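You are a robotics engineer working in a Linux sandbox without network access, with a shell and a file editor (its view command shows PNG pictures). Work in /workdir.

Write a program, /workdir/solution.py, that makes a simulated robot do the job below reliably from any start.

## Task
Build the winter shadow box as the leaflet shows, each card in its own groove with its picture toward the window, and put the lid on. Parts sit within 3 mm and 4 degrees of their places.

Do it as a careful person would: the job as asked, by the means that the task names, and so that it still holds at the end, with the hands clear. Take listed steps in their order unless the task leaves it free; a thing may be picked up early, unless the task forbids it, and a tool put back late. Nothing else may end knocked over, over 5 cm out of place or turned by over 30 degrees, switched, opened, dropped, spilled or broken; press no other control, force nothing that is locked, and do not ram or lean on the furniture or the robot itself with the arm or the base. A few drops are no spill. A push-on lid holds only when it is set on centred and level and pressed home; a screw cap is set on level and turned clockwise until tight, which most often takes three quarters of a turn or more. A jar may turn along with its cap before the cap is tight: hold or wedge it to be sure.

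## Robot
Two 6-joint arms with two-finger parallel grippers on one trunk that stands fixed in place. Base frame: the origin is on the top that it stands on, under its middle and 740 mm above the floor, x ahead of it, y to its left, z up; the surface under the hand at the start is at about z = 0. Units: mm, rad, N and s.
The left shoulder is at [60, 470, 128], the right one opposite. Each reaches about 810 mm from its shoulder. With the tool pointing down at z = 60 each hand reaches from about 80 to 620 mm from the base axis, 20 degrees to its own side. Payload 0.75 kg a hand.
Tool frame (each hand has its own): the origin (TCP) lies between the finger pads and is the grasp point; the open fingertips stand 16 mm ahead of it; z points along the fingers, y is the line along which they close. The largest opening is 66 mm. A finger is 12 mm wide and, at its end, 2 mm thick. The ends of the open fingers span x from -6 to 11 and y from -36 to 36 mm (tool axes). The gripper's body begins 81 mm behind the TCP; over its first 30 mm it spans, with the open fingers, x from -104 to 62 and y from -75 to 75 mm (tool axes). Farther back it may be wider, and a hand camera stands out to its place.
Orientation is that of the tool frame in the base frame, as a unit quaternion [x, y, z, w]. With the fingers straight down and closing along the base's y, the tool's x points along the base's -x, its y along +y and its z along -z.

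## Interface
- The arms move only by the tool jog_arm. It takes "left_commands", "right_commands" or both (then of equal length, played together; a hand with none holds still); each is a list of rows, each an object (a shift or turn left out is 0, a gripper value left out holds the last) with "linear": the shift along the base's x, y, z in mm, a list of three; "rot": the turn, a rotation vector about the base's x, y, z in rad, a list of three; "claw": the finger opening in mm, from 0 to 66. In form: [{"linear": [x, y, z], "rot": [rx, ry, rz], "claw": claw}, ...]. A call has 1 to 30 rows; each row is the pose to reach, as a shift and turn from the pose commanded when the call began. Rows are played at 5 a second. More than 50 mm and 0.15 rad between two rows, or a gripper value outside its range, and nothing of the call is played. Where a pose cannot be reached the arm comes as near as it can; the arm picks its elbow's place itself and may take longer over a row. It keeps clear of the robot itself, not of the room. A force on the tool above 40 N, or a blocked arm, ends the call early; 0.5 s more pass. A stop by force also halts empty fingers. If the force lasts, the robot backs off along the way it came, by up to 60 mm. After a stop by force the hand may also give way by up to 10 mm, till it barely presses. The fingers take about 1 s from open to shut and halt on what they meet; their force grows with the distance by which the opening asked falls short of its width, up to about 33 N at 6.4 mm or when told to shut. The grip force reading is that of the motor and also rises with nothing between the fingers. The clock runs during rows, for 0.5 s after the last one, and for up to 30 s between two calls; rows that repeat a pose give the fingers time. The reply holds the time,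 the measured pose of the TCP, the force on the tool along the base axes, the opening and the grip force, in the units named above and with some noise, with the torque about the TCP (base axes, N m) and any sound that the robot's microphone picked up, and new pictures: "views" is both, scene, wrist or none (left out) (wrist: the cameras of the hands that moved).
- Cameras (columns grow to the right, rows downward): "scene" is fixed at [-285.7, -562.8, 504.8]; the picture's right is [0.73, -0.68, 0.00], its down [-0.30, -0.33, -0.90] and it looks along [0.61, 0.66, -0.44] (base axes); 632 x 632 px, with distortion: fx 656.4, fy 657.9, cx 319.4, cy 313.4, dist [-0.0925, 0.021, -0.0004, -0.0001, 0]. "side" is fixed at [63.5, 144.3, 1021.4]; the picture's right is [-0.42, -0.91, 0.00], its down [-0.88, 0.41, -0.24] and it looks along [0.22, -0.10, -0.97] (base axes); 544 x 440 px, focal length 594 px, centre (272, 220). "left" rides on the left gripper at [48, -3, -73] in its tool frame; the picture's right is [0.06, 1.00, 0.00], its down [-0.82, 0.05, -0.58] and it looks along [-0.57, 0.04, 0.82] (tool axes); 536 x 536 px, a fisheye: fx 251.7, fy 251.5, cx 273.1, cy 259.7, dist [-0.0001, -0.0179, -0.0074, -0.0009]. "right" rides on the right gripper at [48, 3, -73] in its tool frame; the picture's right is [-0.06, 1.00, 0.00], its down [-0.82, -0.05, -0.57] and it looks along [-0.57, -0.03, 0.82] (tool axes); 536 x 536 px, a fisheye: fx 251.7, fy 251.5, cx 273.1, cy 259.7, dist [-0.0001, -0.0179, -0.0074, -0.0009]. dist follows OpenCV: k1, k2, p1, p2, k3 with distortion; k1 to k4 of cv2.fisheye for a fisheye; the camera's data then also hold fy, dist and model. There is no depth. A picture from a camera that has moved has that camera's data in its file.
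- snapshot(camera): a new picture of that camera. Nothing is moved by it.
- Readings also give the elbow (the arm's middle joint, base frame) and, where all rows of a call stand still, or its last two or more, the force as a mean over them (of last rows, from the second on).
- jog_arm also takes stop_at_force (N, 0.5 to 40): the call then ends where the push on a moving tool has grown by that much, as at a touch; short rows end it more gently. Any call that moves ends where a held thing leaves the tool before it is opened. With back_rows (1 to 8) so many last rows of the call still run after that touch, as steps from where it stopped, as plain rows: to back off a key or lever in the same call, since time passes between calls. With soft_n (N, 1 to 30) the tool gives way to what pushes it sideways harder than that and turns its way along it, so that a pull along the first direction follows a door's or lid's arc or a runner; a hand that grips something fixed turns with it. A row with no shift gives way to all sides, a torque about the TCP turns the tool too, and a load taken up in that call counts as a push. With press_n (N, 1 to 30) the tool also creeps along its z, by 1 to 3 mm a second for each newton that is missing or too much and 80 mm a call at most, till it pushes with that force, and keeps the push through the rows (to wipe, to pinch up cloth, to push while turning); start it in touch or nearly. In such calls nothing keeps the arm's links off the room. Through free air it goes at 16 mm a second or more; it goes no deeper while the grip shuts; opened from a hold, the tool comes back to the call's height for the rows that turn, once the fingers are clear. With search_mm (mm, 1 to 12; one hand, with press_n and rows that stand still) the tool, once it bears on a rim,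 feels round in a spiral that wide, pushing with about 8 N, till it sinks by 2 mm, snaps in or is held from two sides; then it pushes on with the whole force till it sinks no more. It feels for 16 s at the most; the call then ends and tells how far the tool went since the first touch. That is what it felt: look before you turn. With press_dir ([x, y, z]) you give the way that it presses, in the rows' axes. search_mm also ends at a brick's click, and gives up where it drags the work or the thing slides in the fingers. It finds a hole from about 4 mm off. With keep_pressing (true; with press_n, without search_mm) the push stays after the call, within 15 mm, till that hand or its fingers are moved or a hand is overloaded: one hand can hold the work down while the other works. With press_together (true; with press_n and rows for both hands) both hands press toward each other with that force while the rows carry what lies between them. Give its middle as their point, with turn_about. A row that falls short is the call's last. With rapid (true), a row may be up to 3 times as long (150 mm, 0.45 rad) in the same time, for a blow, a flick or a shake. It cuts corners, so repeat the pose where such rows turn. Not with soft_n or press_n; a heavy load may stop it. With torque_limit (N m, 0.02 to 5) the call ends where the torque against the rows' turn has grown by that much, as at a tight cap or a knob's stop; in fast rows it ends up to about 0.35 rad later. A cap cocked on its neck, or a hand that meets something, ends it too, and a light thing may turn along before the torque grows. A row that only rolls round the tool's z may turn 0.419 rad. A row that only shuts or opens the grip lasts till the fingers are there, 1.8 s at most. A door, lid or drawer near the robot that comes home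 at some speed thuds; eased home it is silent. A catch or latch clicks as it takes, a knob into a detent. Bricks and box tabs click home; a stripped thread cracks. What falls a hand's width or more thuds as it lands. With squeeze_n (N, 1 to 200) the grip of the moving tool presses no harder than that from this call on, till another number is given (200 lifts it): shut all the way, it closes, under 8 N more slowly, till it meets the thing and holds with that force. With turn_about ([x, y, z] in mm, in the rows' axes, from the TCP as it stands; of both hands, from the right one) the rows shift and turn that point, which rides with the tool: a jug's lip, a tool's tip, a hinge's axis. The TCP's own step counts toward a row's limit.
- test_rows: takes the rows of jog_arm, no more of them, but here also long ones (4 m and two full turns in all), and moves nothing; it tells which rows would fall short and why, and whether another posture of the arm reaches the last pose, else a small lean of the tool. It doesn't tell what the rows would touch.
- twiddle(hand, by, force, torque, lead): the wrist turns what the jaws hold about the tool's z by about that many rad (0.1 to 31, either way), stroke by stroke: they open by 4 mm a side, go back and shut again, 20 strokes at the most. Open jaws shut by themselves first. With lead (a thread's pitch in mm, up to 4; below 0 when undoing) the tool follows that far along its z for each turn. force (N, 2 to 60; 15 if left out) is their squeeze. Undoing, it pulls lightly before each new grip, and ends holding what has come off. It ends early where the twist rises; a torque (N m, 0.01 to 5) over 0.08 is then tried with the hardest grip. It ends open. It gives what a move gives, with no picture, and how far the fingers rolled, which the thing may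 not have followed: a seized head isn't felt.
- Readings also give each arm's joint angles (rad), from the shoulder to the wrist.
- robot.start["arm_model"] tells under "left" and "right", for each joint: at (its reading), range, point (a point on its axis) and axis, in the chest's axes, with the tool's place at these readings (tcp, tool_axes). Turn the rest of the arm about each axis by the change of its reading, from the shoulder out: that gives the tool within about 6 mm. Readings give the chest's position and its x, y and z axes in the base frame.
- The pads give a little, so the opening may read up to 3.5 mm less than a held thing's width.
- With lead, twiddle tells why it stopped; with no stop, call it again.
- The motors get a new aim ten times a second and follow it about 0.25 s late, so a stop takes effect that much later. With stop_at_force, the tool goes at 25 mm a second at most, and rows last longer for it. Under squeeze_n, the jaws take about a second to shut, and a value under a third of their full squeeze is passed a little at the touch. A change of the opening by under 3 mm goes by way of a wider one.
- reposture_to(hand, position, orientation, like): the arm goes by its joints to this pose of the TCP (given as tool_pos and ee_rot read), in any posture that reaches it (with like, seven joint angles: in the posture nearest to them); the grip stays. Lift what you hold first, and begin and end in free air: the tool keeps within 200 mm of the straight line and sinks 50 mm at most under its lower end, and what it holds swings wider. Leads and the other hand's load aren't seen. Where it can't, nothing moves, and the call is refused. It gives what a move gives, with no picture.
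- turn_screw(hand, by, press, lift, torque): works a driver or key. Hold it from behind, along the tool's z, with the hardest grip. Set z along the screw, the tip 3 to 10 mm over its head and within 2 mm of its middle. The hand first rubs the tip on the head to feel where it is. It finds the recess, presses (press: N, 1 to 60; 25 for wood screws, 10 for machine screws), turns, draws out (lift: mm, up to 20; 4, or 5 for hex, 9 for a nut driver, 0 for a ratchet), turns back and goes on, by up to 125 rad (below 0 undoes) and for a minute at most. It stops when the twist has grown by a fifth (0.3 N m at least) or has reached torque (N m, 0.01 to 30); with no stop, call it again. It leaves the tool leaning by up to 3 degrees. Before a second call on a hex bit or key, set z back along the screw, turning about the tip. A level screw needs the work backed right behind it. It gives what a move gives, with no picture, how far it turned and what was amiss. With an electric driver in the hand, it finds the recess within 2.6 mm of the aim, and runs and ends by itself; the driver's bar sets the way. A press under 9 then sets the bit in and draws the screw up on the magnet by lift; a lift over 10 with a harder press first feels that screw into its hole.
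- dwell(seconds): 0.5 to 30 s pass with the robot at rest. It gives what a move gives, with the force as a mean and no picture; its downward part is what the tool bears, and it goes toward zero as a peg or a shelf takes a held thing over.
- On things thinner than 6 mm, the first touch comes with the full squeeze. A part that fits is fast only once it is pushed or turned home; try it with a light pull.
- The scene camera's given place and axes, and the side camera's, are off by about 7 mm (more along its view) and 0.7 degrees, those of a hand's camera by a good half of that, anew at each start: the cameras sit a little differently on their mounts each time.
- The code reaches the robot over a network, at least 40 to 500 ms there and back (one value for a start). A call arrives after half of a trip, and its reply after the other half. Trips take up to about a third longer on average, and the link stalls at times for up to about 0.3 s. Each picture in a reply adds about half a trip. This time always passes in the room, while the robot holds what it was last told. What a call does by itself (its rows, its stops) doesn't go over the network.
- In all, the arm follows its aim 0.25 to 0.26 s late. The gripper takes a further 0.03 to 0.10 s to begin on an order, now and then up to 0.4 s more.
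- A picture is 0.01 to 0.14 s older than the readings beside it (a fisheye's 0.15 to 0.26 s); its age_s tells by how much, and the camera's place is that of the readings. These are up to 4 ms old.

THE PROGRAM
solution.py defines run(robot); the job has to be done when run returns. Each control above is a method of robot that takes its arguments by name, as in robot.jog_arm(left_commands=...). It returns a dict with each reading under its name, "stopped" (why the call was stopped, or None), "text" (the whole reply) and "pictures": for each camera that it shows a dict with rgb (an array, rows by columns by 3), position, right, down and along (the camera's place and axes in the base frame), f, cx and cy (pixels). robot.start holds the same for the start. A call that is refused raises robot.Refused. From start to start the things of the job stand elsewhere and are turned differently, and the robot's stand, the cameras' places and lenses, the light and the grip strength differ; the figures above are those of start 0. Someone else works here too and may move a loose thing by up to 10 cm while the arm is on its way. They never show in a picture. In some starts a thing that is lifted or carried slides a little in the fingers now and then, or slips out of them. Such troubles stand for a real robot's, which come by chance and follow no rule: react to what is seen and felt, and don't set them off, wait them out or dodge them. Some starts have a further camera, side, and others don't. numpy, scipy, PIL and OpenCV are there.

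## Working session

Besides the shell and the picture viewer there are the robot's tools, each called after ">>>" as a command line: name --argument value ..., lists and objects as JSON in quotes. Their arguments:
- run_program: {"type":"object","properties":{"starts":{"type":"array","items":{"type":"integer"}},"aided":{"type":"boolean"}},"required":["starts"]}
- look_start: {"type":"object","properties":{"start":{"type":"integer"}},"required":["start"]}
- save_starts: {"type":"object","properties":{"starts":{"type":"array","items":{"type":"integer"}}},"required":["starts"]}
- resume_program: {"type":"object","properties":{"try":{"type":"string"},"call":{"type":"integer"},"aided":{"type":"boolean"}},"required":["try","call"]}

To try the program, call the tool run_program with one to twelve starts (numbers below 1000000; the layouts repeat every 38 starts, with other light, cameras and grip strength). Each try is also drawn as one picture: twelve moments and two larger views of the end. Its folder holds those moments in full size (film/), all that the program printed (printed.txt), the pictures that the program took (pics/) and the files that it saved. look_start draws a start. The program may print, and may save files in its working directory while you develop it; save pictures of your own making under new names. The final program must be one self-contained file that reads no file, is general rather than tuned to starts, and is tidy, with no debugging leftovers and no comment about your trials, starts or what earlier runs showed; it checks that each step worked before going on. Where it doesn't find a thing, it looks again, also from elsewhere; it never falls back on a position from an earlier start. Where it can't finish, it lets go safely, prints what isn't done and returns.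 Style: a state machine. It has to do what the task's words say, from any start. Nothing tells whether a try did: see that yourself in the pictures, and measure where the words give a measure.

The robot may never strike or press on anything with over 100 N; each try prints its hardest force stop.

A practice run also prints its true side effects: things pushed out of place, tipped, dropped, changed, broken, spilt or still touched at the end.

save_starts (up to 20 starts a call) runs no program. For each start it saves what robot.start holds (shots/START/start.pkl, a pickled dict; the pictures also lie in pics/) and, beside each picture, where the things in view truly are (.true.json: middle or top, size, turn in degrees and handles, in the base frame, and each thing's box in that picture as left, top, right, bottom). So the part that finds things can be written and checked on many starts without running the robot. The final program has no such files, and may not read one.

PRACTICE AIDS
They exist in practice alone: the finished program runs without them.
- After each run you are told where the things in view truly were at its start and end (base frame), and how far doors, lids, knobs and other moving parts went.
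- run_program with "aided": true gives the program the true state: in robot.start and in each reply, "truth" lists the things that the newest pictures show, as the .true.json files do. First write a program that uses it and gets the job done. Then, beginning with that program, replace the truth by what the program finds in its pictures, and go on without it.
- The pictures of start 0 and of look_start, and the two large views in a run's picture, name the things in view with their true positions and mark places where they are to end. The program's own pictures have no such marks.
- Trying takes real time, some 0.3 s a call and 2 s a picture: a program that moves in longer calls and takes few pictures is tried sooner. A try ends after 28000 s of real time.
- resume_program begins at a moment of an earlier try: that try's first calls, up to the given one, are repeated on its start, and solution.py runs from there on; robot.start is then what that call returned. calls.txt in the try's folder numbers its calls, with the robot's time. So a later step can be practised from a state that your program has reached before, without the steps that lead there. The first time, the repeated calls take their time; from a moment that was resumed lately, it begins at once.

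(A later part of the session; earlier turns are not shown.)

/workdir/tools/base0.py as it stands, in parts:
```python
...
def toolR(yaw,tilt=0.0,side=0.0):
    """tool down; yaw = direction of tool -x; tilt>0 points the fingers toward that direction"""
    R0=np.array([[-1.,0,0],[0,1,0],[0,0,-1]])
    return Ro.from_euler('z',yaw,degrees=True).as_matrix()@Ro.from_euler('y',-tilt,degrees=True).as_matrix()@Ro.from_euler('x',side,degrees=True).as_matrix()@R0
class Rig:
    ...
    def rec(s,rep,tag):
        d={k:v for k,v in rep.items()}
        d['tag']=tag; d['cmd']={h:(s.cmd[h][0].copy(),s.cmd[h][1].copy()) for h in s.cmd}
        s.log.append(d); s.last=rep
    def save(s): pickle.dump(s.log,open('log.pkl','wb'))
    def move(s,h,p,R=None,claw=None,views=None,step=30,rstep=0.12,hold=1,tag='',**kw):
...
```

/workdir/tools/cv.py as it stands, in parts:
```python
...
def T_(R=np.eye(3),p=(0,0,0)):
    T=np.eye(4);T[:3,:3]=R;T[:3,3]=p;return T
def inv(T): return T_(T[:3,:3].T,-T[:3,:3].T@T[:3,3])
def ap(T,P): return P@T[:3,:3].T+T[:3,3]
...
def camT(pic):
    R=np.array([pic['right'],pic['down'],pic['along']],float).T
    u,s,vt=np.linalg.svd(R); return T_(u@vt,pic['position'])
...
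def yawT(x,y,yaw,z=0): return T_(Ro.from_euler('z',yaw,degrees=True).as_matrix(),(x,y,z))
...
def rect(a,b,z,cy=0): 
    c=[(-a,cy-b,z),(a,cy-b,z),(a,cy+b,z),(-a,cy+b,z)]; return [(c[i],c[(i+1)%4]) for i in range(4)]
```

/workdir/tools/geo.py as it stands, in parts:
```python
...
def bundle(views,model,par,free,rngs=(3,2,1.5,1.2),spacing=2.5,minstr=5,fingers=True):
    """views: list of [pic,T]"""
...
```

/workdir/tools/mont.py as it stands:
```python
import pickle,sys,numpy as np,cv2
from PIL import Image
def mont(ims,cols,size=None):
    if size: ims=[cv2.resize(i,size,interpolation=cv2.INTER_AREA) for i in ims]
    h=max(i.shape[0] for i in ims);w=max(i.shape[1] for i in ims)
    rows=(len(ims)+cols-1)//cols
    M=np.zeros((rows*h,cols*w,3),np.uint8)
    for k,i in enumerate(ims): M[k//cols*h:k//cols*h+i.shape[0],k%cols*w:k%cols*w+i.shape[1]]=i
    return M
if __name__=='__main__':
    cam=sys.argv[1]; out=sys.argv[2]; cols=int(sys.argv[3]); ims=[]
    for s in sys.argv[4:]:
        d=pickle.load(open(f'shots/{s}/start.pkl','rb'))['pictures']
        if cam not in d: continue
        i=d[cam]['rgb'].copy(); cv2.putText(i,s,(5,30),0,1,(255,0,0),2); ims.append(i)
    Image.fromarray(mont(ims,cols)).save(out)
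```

View /workdir/v/a.png

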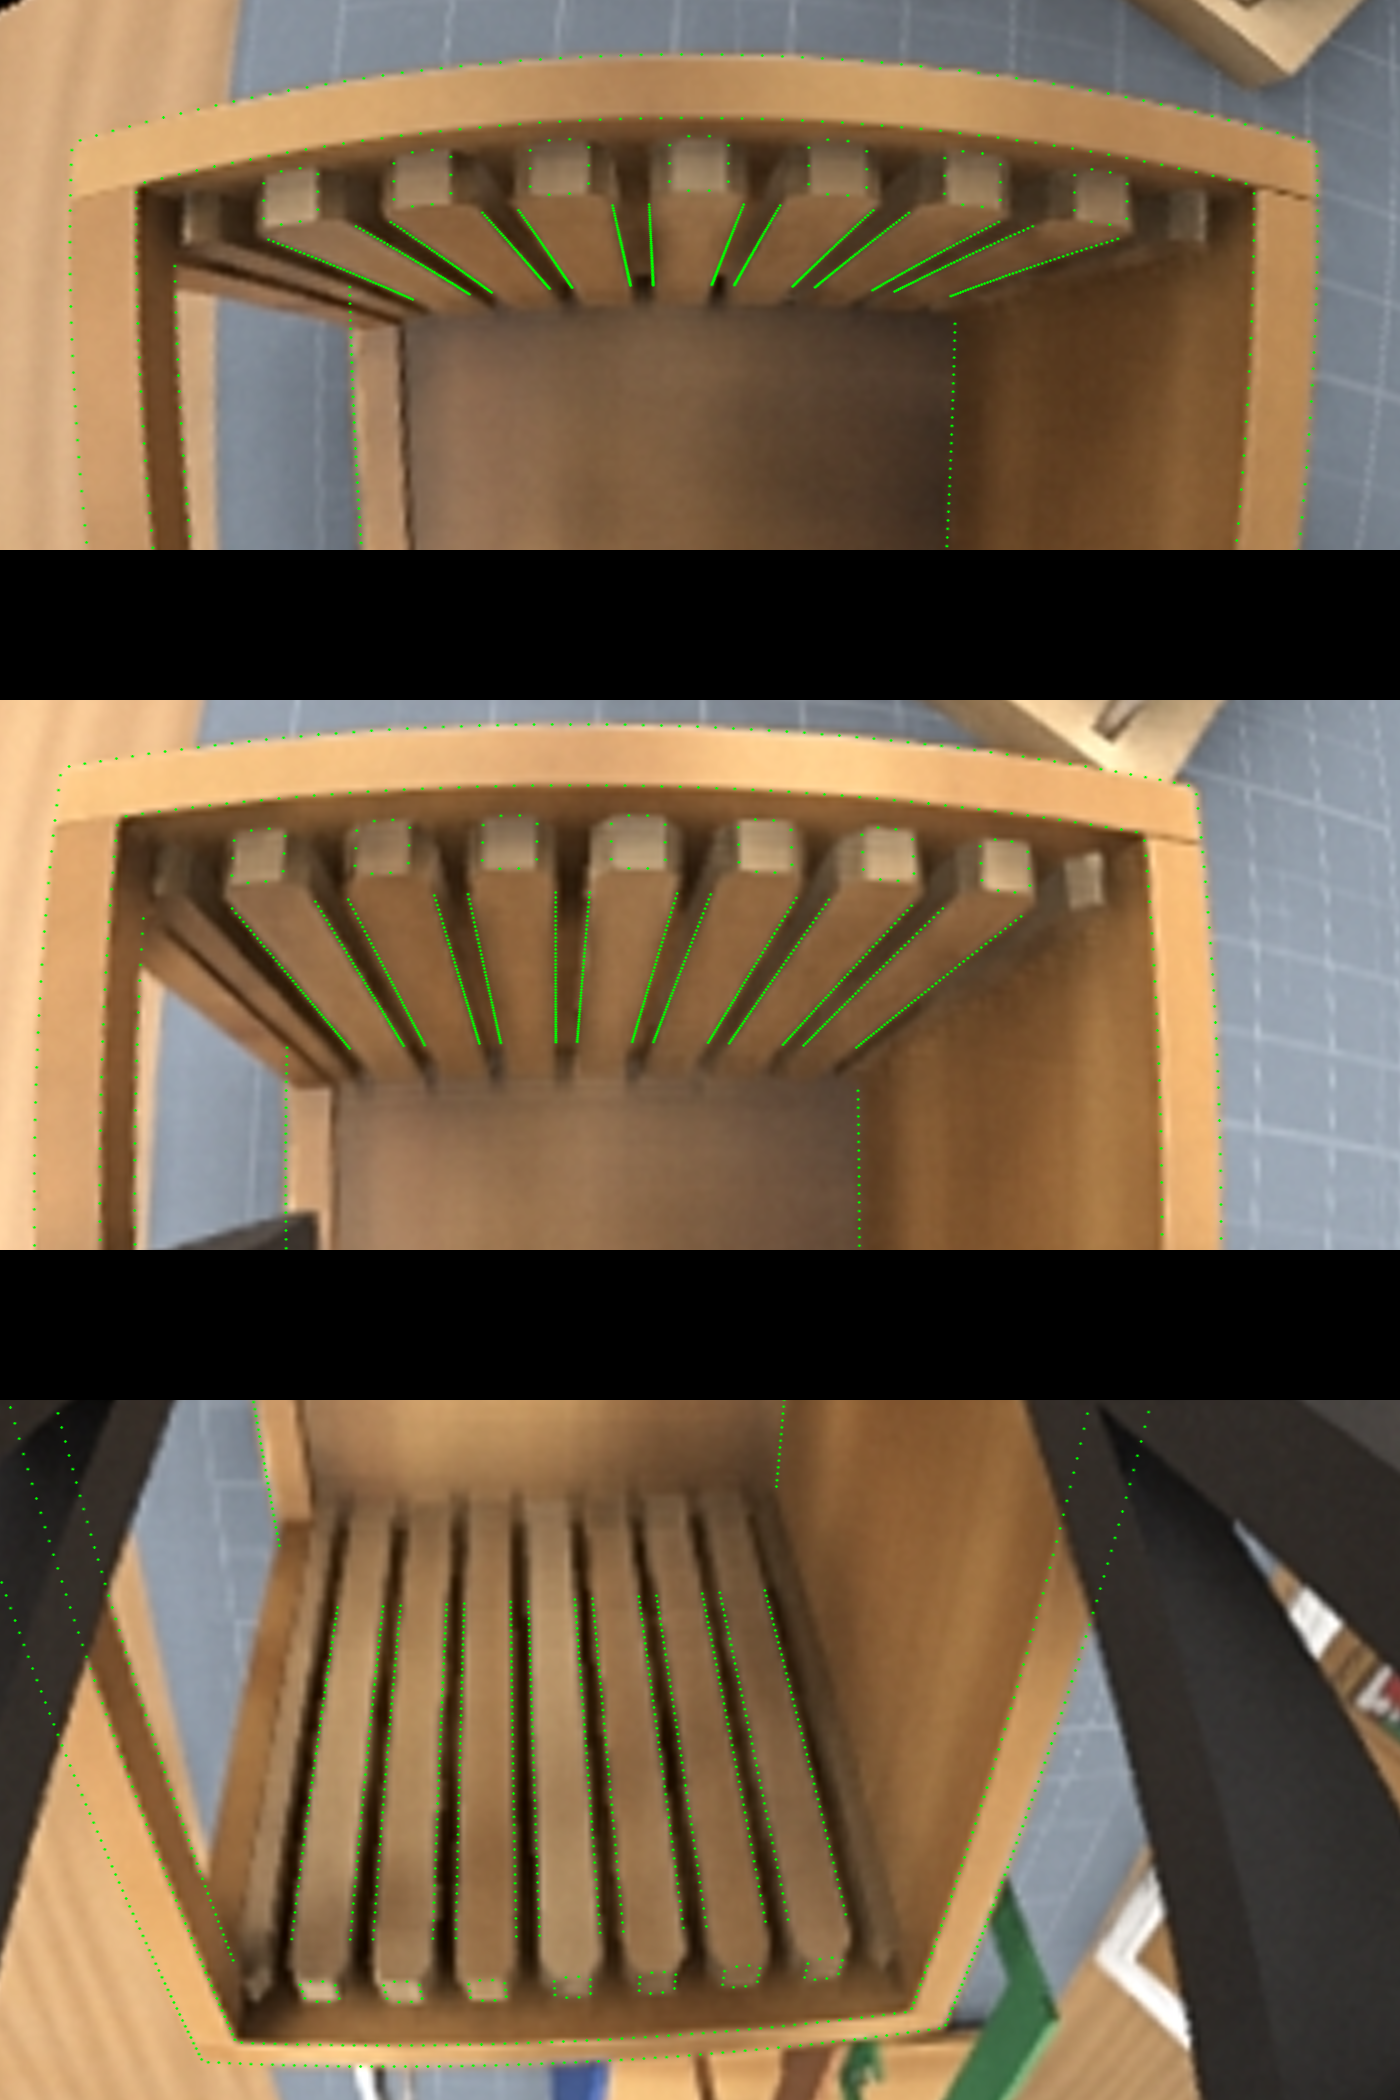

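```bash
cd /workdir; cat > tools/arm.py <<'E'
from cv import *
class Kin:
    def __init__(s,m,chest=(0,0,128)):
        k=[0,1,3,4,5,6]
        s.q0=np.array(m['at'])[k]; s.pt=np.array(m['point'])[k]+chest; s.ax=np.array(m['axis'])[k]; s.ax/=np.linalg.norm(s.ax,axis=1)[:,None]
        s.rng=np.array(m['range'])[k]
        u,_,vt=np.linalg.svd(np.array(m['tool_axes']).T); s.T0=T_(u@vt,np.array(m['tcp'])+chest)
    def fk(s,q,jac=False):
        T=np.eye(4); A=[];P=[]
        for i in range(6):
            A.append(T[:3,:3]@s.ax[i]);P.append(ap(T,s.pt[i]))
            R=Ro.from_rotvec(s.ax[i]*(q[i]-s.q0[i])).as_matrix(); T=T@T_(R,s.pt[i]-R@s.pt[i])
        T=T@s.T0
        if not jac: return T
        A=np.array(A);P=np.array(P)
        return T,np.vstack([np.cross(A,T[:3,3]-P).T,A.T])
    def ik(s,T,q):
        q=np.array(q,float)
        for _ in range(30):
            F,J=s.fk(q,True); e=np.r_[T[:3,3]-F[:3,3],Ro.from_matrix(T[:3,:3]@F[:3,:3].T).as_rotvec()]
            d=np.linalg.solve(J,e); q+=d/max(1,np.abs(d).max()/.3)
            if np.abs(d).max()<1e-7: break
        return q
def rd(r,h): return T_(Ro.from_quat(r[h+'_ee_rot']).as_matrix(),r[h+'_tool_pos'])
def rq(r,h): return np.array(r[h+'_joint angles'])[[0,1,3,4,5,6]]
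E
cat > tools/t4.py <<'E'
from arm import *
L=pickle.load(open('/workdir/runs/004_start2/log.pkl','rb'))
np.set_printoptions(precision=1)
for h in('left','right'):
    K=Kin(L[0]['arm_model'][h]); pq=None
    for r in L:
        q=rq(r,h)
        if pq is not None and np.abs(q-pq).max()<.003: continue
        F=K.fk(q);T=rd(r,h); qc=K.ik(T_(r['cmd'][h][1],r['cmd'][h][0]),q)
        print(h[0],f"{r['tag']:7s}",'fk-read',F[:3,3]-T[:3,3],'q',q,'dq',np.round((q-pq)*1000) if pq is not None else '','cmd-q',(qc-q)*1000); pq=q
E
cd tools; python3 t4.py
```

```text
l start   fk-read [-0.1  0.1 -0.1] q [0.7 0.1 1.4 0.  1.7 0.7] dq  cmd-q [-0.4 -0.3  0.   0.7 -0.7 -1.2]
l case0   fk-read [ 0.4 -0.  -0.1] q [ 1.1  0.3  1.  -0.   1.8  1.1] dq [ 410.  204. -381.   -7.  166.  410.] cmd-q [ -1.2   4.2 -10.    7.7   2.9   0.2]
l case1   fk-read [ 0.2  0.1 -0.7] q [1.  0.4 1.2 0.3 1.8 1. ] dq [-127.   84.  166.  291.  -72.  -90.] cmd-q [ -5.8  11.   -2.7   8.7   5.2 -11.2]
l case2   fk-read [-0.2 -0.3 -0.1] q [ 1.1  0.3  1.4  0.   1.5 -0.5] dq [  115.   -84.   234.  -265.  -298. -1491.] cmd-q [ 11.  -28.    6.8 -19.4 -11.5  10.3]
l case3   fk-read [-0.2 -0.3 -0.2] q [ 1.1  0.3  1.2  0.   1.7 -0.5] dq [   0.   -5. -220.    0.  225.    0.] cmd-q [ 11.  -22.5  -7.7 -19.4  -2.4  10.2]
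l case4   fk-read [ 0.4 -0.1 -0.2] q [ 1.1  0.2  1.6  0.   1.4 -0.5] dq [ -40. -100.  431.    0. -335.  -47.] cmd-q [  5.1 -28.2  10.2 -19.4 -10.7  11.5]
l case5   fk-read [ 0.1 -0.1 -0.2] q [ 1.1  0.2  1.4 -0.   1.5  2.7] dq [  59.   79. -206.  -36.  120. 3206.] cmd-q [ -8.   -2.3   2.3  17.3 -23.1  -7.2]
l case6   fk-read [ 0.1 -0.   0.2] q [ 1.2  0.5  1.2 -0.2  1.9 -0.4] dq [   44.   242.  -232.  -144.   386. -3108.] cmd-q [  7.7 -17.7  15.1 -15.1 -14.9   5. ]
l case7   fk-read [-0.4  0.2 -0.9] q [ 1.1  0.2  1.6  0.1  1.2 -0.5] dq [ -84. -286.  381.  309. -703. -117.] cmd-q [  2.2 -27.9   8.2 -12.  -17.5   4.2]
l case8   fk-read [-0.2  0.2  0.1] q [ 1.2  0.2  1.6 -0.   1.4  1.2] dq [ 167.  -37.    3. -158.  232. 1782.] cmd-q [ -2.9   4.9 -12.2  10.7  -0.8  -2.9]
l case9   fk-read [0.6 0.1 0.3] q [1.  0.3 1.4 0.3 1.6 1. ] dq [-225.  159. -167.  291.  180. -245.] cmd-q [ -5.4  18.3 -21.3  12.9  14.6  -8.8]
l         fk-read [-0.2  0.2 -0.3] q [ 1.1  0.3  1.4 -0.   1.6  1.1] dq [  91.  -63.  -61. -284.  -16.  114.] cmd-q [ -1.2 -24.1 -12.1   3.7  -3.7  -4.1]
l leaf    fk-read [ 0.4  0.5 -0.6] q [ 1.   0.3  1.3 -0.5  1.3  1.1] dq [ -65.   -7.  -14. -461. -250.  -12.] cmd-q [ -3.9 -13.  -14.9   3.5   1.    3.3]
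l rack    fk-read [ 0.2 -0.2  0.1] q [ 0.7 -0.1  1.7 -0.   1.6  0.7] dq [-289. -357.  340.  457.  250. -348.] cmd-q [ -7.2 -13.    6.9   7.5   4.4  -4.1]
l rack    fk-read [ 0.3 -0.6  0.2] q [ 0.6 -0.3  2.1  0.   1.5  0. ] dq [-197. -201.  398.   24.  -18. -717.] cmd-q [  5.9  -5.1  11.4 -11.1 -12.4   4.6]
l lid     fk-read [ 0.3 -0.2 -0.2] q [ 0.6 -0.3  2.1  0.   1.5  0. ] dq [-2.  0.  3.  0.  0.  0.] cmd-q [  7.9  -5.1   8.4 -11.1 -12.4   4.6]
l lid     fk-read [-0.   0.1 -0.3] q [ 0.6 -0.3  2.1  0.   1.5  0. ] dq [ 0. -2.  4. -1. -1.  0.] cmd-q [  7.9  -3.1   4.4 -10.1 -11.4   4.6]
l lidview fk-read [-0.   0.1  0.3] q [ 0.6 -0.1  2.2  1.5  0.9 -1.9] dq [   43.   176.    71.  1443.  -639. -1896.] cmd-q [  1.4   1.1  -0.5  22.   -2.  -29.7]
l lidview fk-read [-0.   0.  -0.2] q [ 0.8 -0.   1.9  0.8  0.8 -1.2] dq [ 178.   88. -301. -621.  -51.  650.] cmd-q [  8.   -6.8  -3.3  -5.5 -19.9   0.4]
r start   fk-read [-0.4 -0.  -0.4] q [1.  0.7 0.5 0.  2.  1. ] dq  cmd-q [-0.5 -0.5 -0.7 -0.3 -1.2 -0.3]
r r0      fk-read [-0.2  0.2  0.5] q [ 0.8 -0.1  1.5  0.   1.7  0.8] dq [-178. -798. 1043.    7. -253. -171.] cmd-q [  5.2  -9.4  17.7  -6.5 -14.1   0.6]
r case1   fk-read [-0.4  0.1  0.2] q [ 0.8 -0.1  1.6  0.   1.7  0.8] dq [ 0. -2.  4.  0. -2.  0.] cmd-q [  5.2  -7.4  13.7  -6.5 -12.1   0.6]
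r case5   fk-read [-0.2 -0.3  0.4] q [ 0.8 -0.1  1.6  0.   1.7  0.8] dq [-2. -5.  3.  0. -1.  0.] cmd-q [  7.2  -2.4  10.7  -6.5 -11.1   0.6]
r case9   fk-read [ 0.2 -0.2  0.4] q [ 0.8 -0.1  1.6  0.   1.7  0.8] dq [ 0. -3.  0. -2. -2.  0.] cmd-q [ 7.2  0.6 10.7 -4.5 -9.1  0.6]
r lid     fk-read [ 0.1 -0.2  0.3] q [0.6 0.  1.8 0.  1.3 0.6] dq [-158.  148.  243.    2. -410. -164.] cmd-q [  8.8  30.5   1.8  -6.6 -11.1   8.1]
r lid     fk-read [-0.1  0.3 -0.1] q [0.7 0.  2.1 0.  1.  0.7] dq [  48.   19.  257.    0. -276.   45.] cmd-q [ 13.6  41.8  -3.   -6.5 -17.6  15.6]
r lid     fk-read [-0.2  0.2  0.1] q [0.6 0.1 2.  0.  1.1 0.6] dq [-45.  70. -72.   2.  10. -45.] cmd-q [  5.8  40.9 -23.6  -8.5  -4.1   7.9]
r lid     fk-read [ 0.3 -0.4 -0. ] q [0.6 0.2 2.  0.  0.9 0.6] dq [  -2.   65.   37.    0. -110.    0.] cmd-q [  7.8  41.3 -10.9  -8.5  -9.2   7.9]
r lid     fk-read [-0.2 -0.1  0.2] q [0.6 0.2 2.  0.  0.9 0.6] dq [ 0.  3.  1.  5.  0. -4.] cmd-q [  7.8  38.3 -11.9 -13.5  -9.2  11.9]
r lid     fk-read [-0.6  0.2 -0.4] q [0.6 0.  1.7 0.  1.5 0.6] dq [  -1. -150. -345.    0.  531.   -2.] cmd-q [  8.8  -5.1 -10.8 -13.6  -2.9  14.1]
r lid     fk-read [ 0.1 -0.   0.4] q [ 0.7 -0.1  1.9  1.   0.9 -1.4] dq [   66.  -157.   244.  1017.  -585. -1988.] cmd-q [  1.7   4.6 -22.3   6.8  -5.9   7.6]
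```

```bash
cd /workdir; (cat tools/base0.py; sed -n '/^def T_/,/^def ex/p' tools/cv.py; sed -n '/^class Kin/,$p' tools/arm.py) > tools/base1.py; cat tools/base1.py > solution.py; cat >> solution.py <<'E'
def run(robot):
    g=Rig(robot)
    g.move('right',[280,-300,280],toolR(0))
    K=Kin(robot.start['arm_model']['left'])
    rep=g.move('left',[254,87,245],toolR(-90),tag='a',views='wrist')
    def dw(t,tag):
        rep=robot.dwell(seconds=t); g.rec(rep,tag)
    for t in(0.5,0.5,1,1,2,2,4,8,16): dw(t,'dwell')
    q=K.ik(T_(g.cmd['left'][1],g.cmd['left'][0]),rq(rep,'left'))
    def go(q,tag,views=None,hold=0):
        T=K.fk(q); return g.move('left',T[:3,3],T[:3,:3],tag=tag,views=views,hold=hold)
    d=np.array([2,-4,-4,3,3,3])*1e-3
    k=0
    for sgn,n in((1,15),(-1,30),(1,30)):
        for i in range(n):
            q=q+sgn*d; k+=1; go(q,'step','wrist' if k%3==0 else None)
    for t in(0.5,0.5,1,1,2,2,4,8): dw(t,'dwell')
    for a in(-8,8,-12,12,-16,16,-24,24):
        q=q+a*d; go(q,'jump','wrist')
        for t in(0.5,1,2): dw(t,'dwell')
    g.save()
E
```

```text
(no output)
```

>>> run_program --starts '[2]'

```text
start 2: the program ran to its end; ended at 180 s after 126 calls; force stops 0; side effects: none; picture: runs/005_start2/film.png
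truly, at the start (base frame, mm): shadow box case middle [254.0, 87.0, 67.0], turned -87.0 degrees; foil card middle [375.0, 285.0, 61.0], turned -120.0 degrees; sky card middle [263.0, -87.0, 61.0], turned -90.0 degrees; mountain card middle [271.0, 346.0, 61.0], turned -120.0 degrees; forest card middle [343.0, -87.0, 61.0], turned -90.0 degrees; village card middle [340.0, 306.0, 61.0], turned -120.0 degrees; snowman card middle [224.0, -87.0, 61.0], turned -90.0 degrees; tree card middle [304.0, -87.0, 61.0], turned -90.0 degrees; arch card middle [306.0, 326.0, 61.0], turned -120.0 degrees; shadow box lid middle [350.0, -259.0, 17.0], turned -8.0 degrees; slotted rack middle [282.0, -87.0, 10.0], turned -90.0 degrees; slotted rack middle [325.0, 315.0, 10.0], turned -120.0 degrees; leaflet middle [555.0, 26.0, 131.0], turned -93.0 degrees; lock bar middle [337.0, -374.0, 10.0], turned -90.0 degrees; letter u block middle [222.0, -381.0, 12.0], turned -93.0 degrees; letter e block middle [376.0, -442.0, 12.0], turned -87.0 degrees
truly, at the end (base frame, mm): shadow box case middle [254.0, 87.0, 67.0], turned -87.0 degrees; foil card middle [375.0, 285.0, 61.0], turned -120.0 degrees; sky card middle [263.0, -87.0, 61.0], turned -90.0 degrees; mountain card middle [271.0, 346.0, 61.0], turned -120.0 degrees; forest card middle [343.0, -87.0, 61.0], turned -90.0 degrees; village card middle [340.0, 306.0, 61.0], turned -120.0 degrees; snowman card middle [224.0, -87.0, 61.0], turned -90.0 degrees; tree card middle [304.0, -87.0, 61.0], turned -90.0 degrees; arch card middle [306.0, 326.0, 61.0], turned -120.0 degrees; shadow box lid middle [350.0, -259.0, 17.0], turned -8.0 degrees; lock bar middle [337.0, -374.0, 10.0], turned -90.0 degrees; letter u block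 middle [222.0, -381.0, 12.0], turned -93.0 degrees; spacing block middle [297.0, -443.0, 9.0], turned -95.0 degrees; slotted rack middle [282.0, -87.0, 10.0], turned -90.0 degrees; letter r block middle [222.0, -443.0, 12.0], turned -97.0 degrees; letter e block middle [376.0, -442.0, 12.0], turned -87.0 degrees
.0 None
step left t 96.6 cmd [251.   86.5 250.8] err [  2.1  -1.1 -12.5] [1.9 1.8 0.1] F [-1.0, 2.3, -7.2] w 66.0 None
step left t 97.3 cmd [249.5  86.3 253.7] err [  1.9  -1.6 -13.6] [ 2.   2.  -0.1] F [1.9, -1.7, -4.7] w 66.0 None
step left t 98.2 cmd [248.   86.1 256.6] err [  2.   -1.4 -12.8] [ 1.9  1.9 -0.3] F [-1.6, 1.5, -6.5] w 66.0 None
step left t 99.1 cmd [246.4  85.9 259.5] err [  1.8  -1.8 -13. ] [1.8 1.8 0.1] F [-0.3, 1.8, -5.6] w 66.0 None
step left t 99.8 cmd [244.9  85.8 262.4] err [  1.6  -2.2 -12.5] [1.7 1.9 0.1] F [1.3, -1.9, -3.9] w 66.0 None
step left t 100.6 cmd [243.3  85.7 265.3] err [  2.7  -2.8 -12.3] [1.8 1.8 0.1] F [-1.9, 2.7, -8.0] w 66.0 None
step left t 101.4 cmd [241.8  85.6 268.2] err [  2.7  -3.3 -13.5] [1.9 2.  0.1] F [1.3, -1.0, -4.7] w 66.0 None
step left t 102.2 cmd [240.2  85.5 271.1] err [  1.4  -3.5 -13.3] [ 1.7  2.  -0.1] F [-0.5, 0.9, -6.1] w 66.0 None
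step left t 103.0 cmd [238.6  85.5 274. ] err [  2.3  -2.4 -13.8] [ 2.   2.  -0.1] F [-0.6, 0.3, -7.6] w 66.0 None
step left t 103.8 cmd [237.1  85.5 276.9] err [  2.2  -2.2 -12.4] [ 1.8  1.7 -0.2] F [2.4, -2.6, -1.0] w 66.0 None
step left t 104.5 cmd [235.5  85.5 279.8] err [  2.8  -3.  -13.3] [ 1.8  1.7 -0.2] F [-0.4, 2.2, -7.4] w 66.0 None
step left t 105.4 cmd [233.9  85.5 282.7] err [  3.3  -3.3 -12.2] [ 1.8  1.6 -0.2] F [-0.2, 2.2, -7.1] w 66.0 None
step left t 106.2 cmd [232.3  85.6 285.6] err [  3.5  -3.1 -13.1] [ 1.9  1.7 -0.2] F [0.0, 1.8, -6.6] w 66.0 None
step left t 106.9 cmd [230.6  85.7 288.5] err [  2.6  -2.8 -10.9] [ 1.6  1.9 -0.3] F [2.0, -4.7, 0.8] w 66.0 None
jump left t 131.3 cmd [243.3  85.7 265.3] err [-0.7  1.1  6.2] [-0.8  0.9 -0.1] F [1.8, -2.3, 5.7] w 66.0 None
jump left t 137.3 cmd [230.6  85.7 288.5] err [  4.   -1.  -11.9] [ 1.5  1.7 -0.1] F [-1.1, 2.7, -7.1] w 66.0 None
jump left t 143.5 cmd [249.5  86.3 253.7] err [-1.5 -0.2  6.5] [-0.7  1.  -0.1] F [0.6, -2.2, 5.3] w 66.0 None
jump left t 149.7 cmd [230.6  85.7 288.5] err [  3.9  -2.1 -12.2] [ 1.8  1.7 -0.2] F [-1.2, 1.7, -6.3] w 66.0 None
jump left t 156.0 cmd [255.5  87.3 242.1] err [-2.4  0.2  6.6] [-0.9  1.1  0. ] F [1.8, -2.5, 5.1] w 66.0 None
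jump left t 162.2 cmd [230.6  85.7 288.5] err [  4.3  -1.5 -13.9] [ 1.7  1.8 -0.1] F [-0.1, 0.8, -6.8] w 66.0 None
jump left t 168.6 cmd [267.   90.4 218.9] err [-0.4 -1.1  4.4] [-0.9  0.8 -0.1] F [1.0, -2.6, 5.0] w 66.0 None
jump left t 175.0 cmd [230.6  85.7 288.5] err [  4.2  -3.4 -16.3] [ 1.6  1.5 -0.1] F [-0.4, 1.4, -6.7] w 66.0 None
```

```bash
cd /workdir; python3 -c "import matplotlib; print(matplotlib.__version__)"; cat > tools/t5.py <<'E'
from arm import *
import t3
from geo import *
import io,contextlib
L=pickle.load(open('/workdir/runs/005_start2/log.pkl','rb'))
views,par=pickle.load(open('/workdir/v/casev2.pkl','rb'))
np.set_printoptions(precision=1)
h='left';K=Kin(L[0]['arm_model'][h])
W=camT(views[3][0])@views[3][1]
q0=None
for r in L[2:]:
    q=rq(r,h); T=rd(r,h); qc=K.ik(T_(r['cmd'][h][1],r['cmd'][h][0]),q)
    if q0 is None: q0=qc
    o=''
    if 'left' in r['pictures']:
        pic=r['pictures']['left']; v=[[pic,inv(camT(pic))@W]]
        with contextlib.redirect_stdout(io.StringIO()): 
            bundle(v,lambda p:(rect(p['a'],p['b'],134)+rect(p['ai'],p['bi'],134),[]),par,[],rngs=(5,3,2),spacing=3)
            bundle(v,t3.model,par,[],rngs=(1.5,1.2),spacing=3)
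        W=camT(pic)@v[0][1]
        Tt=yawT(254,87,-87)@inv(v[0][1])@inv(camT(pic))@T
        o=f"true-read {(K.ik(Tt,q)-q)*1000} W {W[:3,3]+W[:3,2]*134}"
    print(f"{r['t']:5.1f} {r['tag']:5s}",np.round((qc-q0)*1000)[1],'cmd-q',np.round((qc-q)*1000).astype(int),o)
E
cd tools; python3 t5.py
```

```text
  6.3 a     0.0 cmd-q [ 13   1   0 -17  -5  -1] true-read [ 43.1   8.1 -10.3 -72.8 -18.1  35.8] W [246.2  93.3 134. ]
  7.4 dwell -0.0 cmd-q [ 11  -4   7 -17 -12   1] 
  8.5 dwell -0.0 cmd-q [  9  -4   8 -17 -12   1] 
 10.0 dwell -0.0 cmd-q [  9  -6  10 -17 -12   1] 
 11.6 dwell -0.0 cmd-q [  9  -6  10 -17 -12   1] 
 14.2 dwell -0.0 cmd-q [  9  -6  12 -17 -14   1] 
 16.7 dwell 0.0 cmd-q [  9  -6  14 -17 -14   1] 
 21.3 dwell -0.0 cmd-q [  9  -7  14 -17 -14   1] 
 29.9 dwell -0.0 cmd-q [  8  -9  15 -17 -14   3] 
 46.4 dwell -0.0 cmd-q [  8 -11  15 -17 -14   3] 
 47.2 step  -4.0 cmd-q [ 10 -15  11 -16 -12   6] 
 48.0 step  -8.0 cmd-q [ 10 -19   7 -13  -9   7] 
 48.9 step  -12.0 cmd-q [ 10 -23   3 -14 -10   8] true-read [ 44.8   9.6 -15.2 -80.6 -18.2  40.3] W [245.2  93.5 133.8]
 49.7 step  -16.0 cmd-q [ 10 -27   1 -12  -7  10] 
 50.5 step  -20.0 cmd-q [ 11 -29  -1 -15  -6  11] 
 51.2 step  -24.0 cmd-q [  9 -33  -2 -12  -6   9] true-read [ 43.7   8.5 -12.5 -76.  -17.9  36.6] W [245.8  93.3 133.9]
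 52.1 step  -28.0 cmd-q [  8 -35   5 -12 -12  10] 
 52.8 step  -32.0 cmd-q [ 10 -39   8 -14 -14   1] 
 53.6 step  -36.0 cmd-q [  8 -36   6 -13 -11   2] true-read [ 42.6   9.3 -10.7 -77.3 -19.8  35.8] W [244.4  92.8 133.7]
 54.4 step  -40.0 cmd-q [ 10 -37   7 -15 -13   5] 
 55.2 step  -44.0 cmd-q [ 10 -36   3 -16 -10   6] 
 56.0 step  -48.0 cmd-q [  9 -38   4 -13 -14   6] true-read [ 42.    8.7 -10.1 -74.2 -23.2  37.1] W [244.6  93.9 134.3]
 56.8 step  -52.0 cmd-q [  7 -30   4 -12 -10   5] 
 57.6 step  -56.0 cmd-q [  9 -32   3 -14  -8   8] 
 58.4 step  -60.0 cmd-q [ 10 -34   4 -13 -11   8] true-read [ 41.9  10.8 -13.9 -74.  -19.6  35.9] W [244.   93.2 133.7]
 59.2 step  -56.0 cmd-q [  8 -28  10 -16 -14   5] 
 60.1 step  -52.0 cmd-q [  6 -24  14 -19 -10   2] 
 60.8 step  -48.0 cmd-q [  5 -20  18 -20 -13   2] true-read [ 42.7  11.6 -17.  -71.7 -16.5  38.7] W [245.1  93.9 132.4]
 61.7 step  -44.0 cmd-q [  5 -16  22 -16 -16  -1] 
 62.5 step  -40.0 cmd-q [  5 -12  19 -19 -13   2] 
 63.2 step  -36.0 cmd-q [  5  -8  21 -22 -15   0] true-read [ 43.3  10.7 -15.1 -74.9 -18.3  37.8] W [244.6  93.7 132.9]
 64.0 step  -32.0 cmd-q [  4  -4  25 -20 -18  -1] 
 64.8 step  -28.0 cmd-q [  4  -2  15 -19 -12  -2] 
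 65.6 step  -24.0 cmd-q [  2   2  18 -17 -13  -3] true-read [ 42.9   9.9 -15.5 -73.  -15.7  38.8] W [245.4  93.6 132.3]
 66.4 step  -20.0 cmd-q [  5  -1  20 -20 -14  -3] 
 67.2 step  -16.0 cmd-q [  3   1  17 -18 -12  -4] 
 68.0 step  -12.0 cmd-q [  7   3  16 -21 -13   5] true-read [ 45.9   9.2 -18.3 -75.7 -14.9  38.6] W [245.3  94.2 132.2]
 68.8 step  -8.0 cmd-q [  5   4  11 -18  -8   5] 
 69.6 step  -4.0 cmd-q [  8   4  10 -20  -9   6] 
 70.4 step  -0.0 cmd-q [  6   3  12 -19 -12   5] true-read [ 44.4   7.6 -16.3 -75.3 -15.4  37.3] W [246.2  93.4 132.8]
 71.3 step  4.0 cmd-q [  6   4  11 -19  -8   2] 
 72.0 step  8.0 cmd-q [  7   1  15 -22 -11   2] 
 72.8 step  12.0 cmd-q [  5   5  13 -19 -10  -1] true-read [ 43.7   8.2 -14.1 -73.8 -16.3  39.5] W [246.6  93.2 133.1]
 73.8 step  16.0 cmd-q [ 10   2  14 -21 -12   3] 
 74.5 step  20.0 cmd-q [  8   0  14 -20 -13   4] 
 75.3 step  24.0 cmd-q [  6   4   8 -20  -5   1] true-read [ 44.2   8.1 -16.1 -75.7 -12.1  38.5] W [247.1  93.2 132.9]
 76.1 step  28.0 cmd-q [  8   3  10 -23  -8  -1] 
 77.0 step  32.0 cmd-q [  6   2  12 -21 -11   5] 
 77.8 step  36.0 cmd-q [  5   3  11 -20 -11   4] true-read [ 43.3   3.9 -10.4 -73.9 -19.6  39.4] W [247.7  93.4 133.1]
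 78.6 step  40.0 cmd-q [  3   5  10 -18  -9   3] 
 79.4 step  44.0 cmd-q [  7   5  11 -21 -10   3] 
 80.2 step  48.0 cmd-q [  6   8   8 -19  -8   2] true-read [ 43.6   5.5 -11.8 -72.3 -15.7  38.9] W [249.1  93.3 133.5]
 81.1 step  52.0 cmd-q [  6   5  12 -18 -11   1] 
 81.8 step  56.0 cmd-q [  8   3  12 -21 -12   1] 
 82.8 step  60.0 cmd-q [  7   4  11 -19  -8   5] true-read [ 43.6   2.4  -5.8 -73.7 -19.   36.9] W [249.   93.  134.1]
 83.6 step  56.0 cmd-q [  9  -4   7 -16 -10   8] 
 84.3 step  52.0 cmd-q [ 11  -8   3 -16  -9  11] 
 85.1 step  48.0 cmd-q [ 10 -12   1 -17  -9  12] true-read [ 41.2   4.3  -6.8 -75.8 -17.6  36.3] W [248.6  92.4 135.3]
 85.9 step  44.0 cmd-q [ 10 -14   0 -14 -10  12] 
 86.9 step  40.0 cmd-q [ 10 -18   0 -18  -9   8] 
 87.7 step  36.0 cmd-q [  9 -22  -4 -15  -7   9] true-read [ 41.7   5.2  -5.6 -73.9 -20.5  37.6] W [248.6  93.  135.2]
 88.5 step  32.0 cmd-q [  9 -26  -1 -12 -10  10] 
 89.3 step  28.0 cmd-q [ 11 -30  -2 -14  -8   6] 
 90.0 step  24.0 cmd-q [ 11 -32   1 -18 -12   6] true-read [ 43.6   7.4  -8.6 -79.5 -19.6  37.8] W [247.5  92.6 135.3]
 90.9 step  20.0 cmd-q [  8 -33   0 -15  -9   5] 
 91.6 step  16.0 cmd-q [  8 -31  -2 -12 -10   7] 
 92.4 step  12.0 cmd-q [ 10 -34   3 -14 -12   8] true-read [ 42.8   8.3  -7.9 -74.1 -18.1  35.9] W [247.7  93.  135.4]
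 93.2 step  8.0 cmd-q [  7 -32  -1 -11 -11   7] 
 94.2 step  4.0 cmd-q [  7 -24   4 -13 -10   7] 
 95.0 step  -0.0 cmd-q [  8 -28   1 -10 -12   8] true-read [ 43.    8.1 -13.2 -73.3 -17.6  37. ] W [246.5  93.1 133.9]
 95.8 step  -4.0 cmd-q [ 10 -32   1 -14 -11   4] 
 96.6 step  -8.0 cmd-q [ 10 -35   7 -13 -15   7] 
 97.3 step  -12.0 cmd-q [  8 -37   7 -14 -15   8] true-read [ 41.4  11.9 -15.3 -75.7 -15.   36.5] W [245.9  93.2 134.7]
 98.2 step  -16.0 cmd-q [  9 -36   8 -14 -17  10] 
 99.1 step  -20.0 cmd-q [  9 -34   6 -15 -14   2] 
 99.8 step  -24.0 cmd-q [  7 -35   9 -13 -15   4] true-read [ 41.6  14.3 -15.2 -72.6 -16.2  39.1] W [245.7  93.4 135. ]
100.6 step  -28.0 cmd-q [  9 -39  14 -16 -17   5] 
101.4 step  -32.0 cmd-q [ 10 -41  13 -16 -16   6] 
102.2 step  -36.0 cmd-q [  6 -38   9 -17 -13   6] true-read [ 41.3  11.  -15.6 -76.2 -17.1  37.9] W [244.5  93.1 133.6]
103.0 step  -40.0 cmd-q [  8 -37   7 -15 -15   7] 
103.8 step  -44.0 cmd-q [  9 -32   5 -14 -10   8] 
104.5 step  -48.0 cmd-q [  9 -36   6 -11 -11   8] true-read [ 44.   10.5 -11.4 -74.9 -20.6  37.3] W [244.7  93.2 134.3]
105.4 step  -52.0 cmd-q [  9 -38  14 -13 -15   9] 
106.2 step  -56.0 cmd-q [ 11 -41  13 -14 -17  10] 
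106.9 step  -60.0 cmd-q [ 11 -36  15 -18 -18  10] true-read [ 42.7  17.3 -15.2 -79.6 -17.3  37. ] W [242.7  92.8 135.6]
108.0 dwell -60.0 cmd-q [ 11 -36  15 -20 -18  10] 
109.1 dwell -60.0 cmd-q [ 11 -34  15 -20 -18  10] 
110.7 dwell -60.0 cmd-q [ 11 -34  15 -20 -18  10] 
112.2 dwell -60.0 cmd-q [ 11 -32  15 -20 -18  10] 
114.8 dwell -60.0 cmd-q [ 11 -32  15 -20 -16  10] 
117.3 dwell -60.0 cmd-q [ 11 -31  16 -20 -16  10] 
121.9 dwell -60.0 cmd-q [ 11 -29  16 -20 -16  10] 
130.5 dwell -60.0 cmd-q [ 11 -25  16 -20 -16  10] 
131.3 jump  -28.0 cmd-q [  9   5  14 -23 -14   7] true-read [ 22.2   5.5   3.8 -54.6 -40.4  18.1] W [242.1  94.6 136.9]
132.4 dwell -28.0 cmd-q [ 11   5  12 -23 -12   8] 
133.9 dwell -28.0 cmd-q [ 11   3  10 -23 -12   8] 
136.5 dwell -28.0 cmd-q [ 11   3   8 -23 -10   8] 
137.3 jump  -60.0 cmd-q [ 15 -27  -1 -16  -9  13] true-read [ 35.  -10.9   4.7 -74.1 -34.7  24.8] W [240.7  91.8 129.6]
138.4 dwell -60.0 cmd-q [ 15 -27   1 -18  -9  11] 
140.0 dwell -60.0 cmd-q [ 13 -27   2 -18  -9  11] 
142.5 dwell -60.0 cmd-q [ 13 -25   4 -18  -9  11] 
143.5 jump  -12.0 cmd-q [  7  -2  24 -21 -19   3] true-read [ 55.8 -22.3  10.2 -94.4 -43.4  47.6] W [242.6  95.  126.9]
144.6 dwell -12.0 cmd-q [  7  -2  23 -19 -19   3] 
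146.2 dwell -12.0 cmd-q [  7  -4  23 -19 -19   3] 
148.8 dwell -12.0 cmd-q [  7  -4  21 -19 -19   3] 
149.7 jump  -60.0 cmd-q [ 13 -34   8 -16 -14  13] true-read [ 24.9  26.3 -56.7 -56.9  16.8  21.7] W [242.7  92.3 127.9]
150.8 dwell -60.0 cmd-q [ 13 -32   8 -18 -14  13] 
152.4 dwell -60.0 cmd-q [ 13 -32   9 -18 -14  11] 
155.0 dwell -60.0 cmd-q [ 13 -31  11 -18 -14  11] 
156.0 jump  4.0 cmd-q [  6   7  12 -22 -11   2] true-read [ 23.7 -17.9  16.4 -50.3 -48.1  22.2] W [243.8  94.2 131.5]
157.1 dwell 4.0 cmd-q [  7   5   7 -17  -8   2] 
158.6 dwell 4.0 cmd-q [  7   5   7 -17  -8   2] 
161.2 dwell 4.0 cmd-q [  7   5   5 -17  -8   2] 
162.2 jump  -60.0 cmd-q [ 17 -31  -4 -18  -5  15] true-read [ 14.   45.1 -82.6 -40.7  38.6  13.2] W [242.9  92.1 129.1]
163.3 dwell -60.0 cmd-q [ 17 -31  -3 -20  -5  15] 
164.8 dwell -60.0 cmd-q [ 15 -29  -1 -20  -5  15] 
167.4 dwell -60.0 cmd-q [ 15 -27   1 -20  -5  15] 
168.6 jump  36.0 cmd-q [  7   3  13 -18  -6   6] true-read [ 24.6 -23.   26.5 -49.8 -57.7  22.8] W [245.8  93.9 132.4]
169.7 dwell 36.0 cmd-q [  7  -3  11 -18  -4   7] 
171.3 dwell 36.0 cmd-q [  9  -3  11 -18  -4   7] 
173.8 dwell 36.0 cmd-q [  9  -4  11 -18  -6   7] 
175.0 jump  -60.0 cmd-q [ 11 -34  -6 -14   2  11] true-read [ 143.3  -30.8   44.  -202.5  -52.9  103.9] W [245.9  91.5 126.7]
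176.1 dwell -60.0 cmd-q [ 11 -34  -1 -14  -2  11] 
177.7 dwell -60.0 cmd-q [ 11 -32   1 -14  -2  11] 
180.2 dwell -60.0 cmd-q [ 11 -32   2 -16  -2  11] Traceback (most recent call last):
  File "<string>", line 1, in <module>
    import matplotlib; print(matplotlib.__version__)
    ^^^^^^^^^^^^^^^^^
ModuleNotFoundError: No module named 'matplotlib'
```

```bash
cd /workdir; cat tools/base1.py > solution.py; cat >> solution.py <<'E'
def run(robot):
    g=Rig(robot)
    T={t['name']:t for t in robot.start['truth']}
    c=np.array(T['shadow box case']['centre']); c[2]=0
    g.move('right',[280,-300,280],toolR(0))
    K=Kin(robot.start['arm_model']['left'])
    rep=g.move('left',c+[0,0,245],toolR(-90),tag='a',hold=3)
    p=c+[0,0,245.]
    for i in range(10): g.move('left',p,tag='zero',hold=0)
    for i in range(6): g.move('left',p,tag='zero4',hold=4)
    for i in range(14): p=p-[0,0,2]; g.move('left',p,tag='hold3',hold=3)
    for i in range(10): p=p-[0,0,2]; g.move('left',p,tag='tiny',hold=0,step=0.4)
    for i in range(10): p=p-[0,0,2]; g.move('left',p,tag='one',hold=0)
    g.move('left',c+[0,0,260],toolR(-90))
    rng=np.random.default_rng(1)
    sh=np.array([60,470,0]); u=(c-sh)/np.linalg.norm(c-sh); az=np.degrees(np.arctan2(u[1],u[0]))
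    q=rq(rep,'left')
    for k,yaw in enumerate([-170,-150,-130,-110,-90,-90,-70,-50,-30,-10,10,30,50,70,90,60,20,-20,-60,-100,-140]):
        for _ in range(200):
            tilt=rng.uniform(-25,25); side=rng.uniform(-25,25); R=toolR(yaw,tilt,side); dist=rng.uniform(150,260)
            ang=np.radians(rng.uniform(5,22)); look=R@np.array([-np.sin(ang),0,np.cos(ang)])
            cam=c+[0,0,134]-look*dist+rng.normal(0,10,3); p=cam-R@np.array([48,-3,-73.])
            w=p-200*R[:,2]-[60,470,128]
            if p[2]<190 or np.linalg.norm(w)>585 or p[0]>420 or w[0]<40: continue
            q1=K.ik(T_(R,p),q)
            if abs(q1[4])<2.05 and abs(q1[5])<2.95: q=q1; break
        else: continue
        g.move('left',p,R,tag='cal',views='wrist',hold=3)
    g.save()
E
```

```text
(no output)
```

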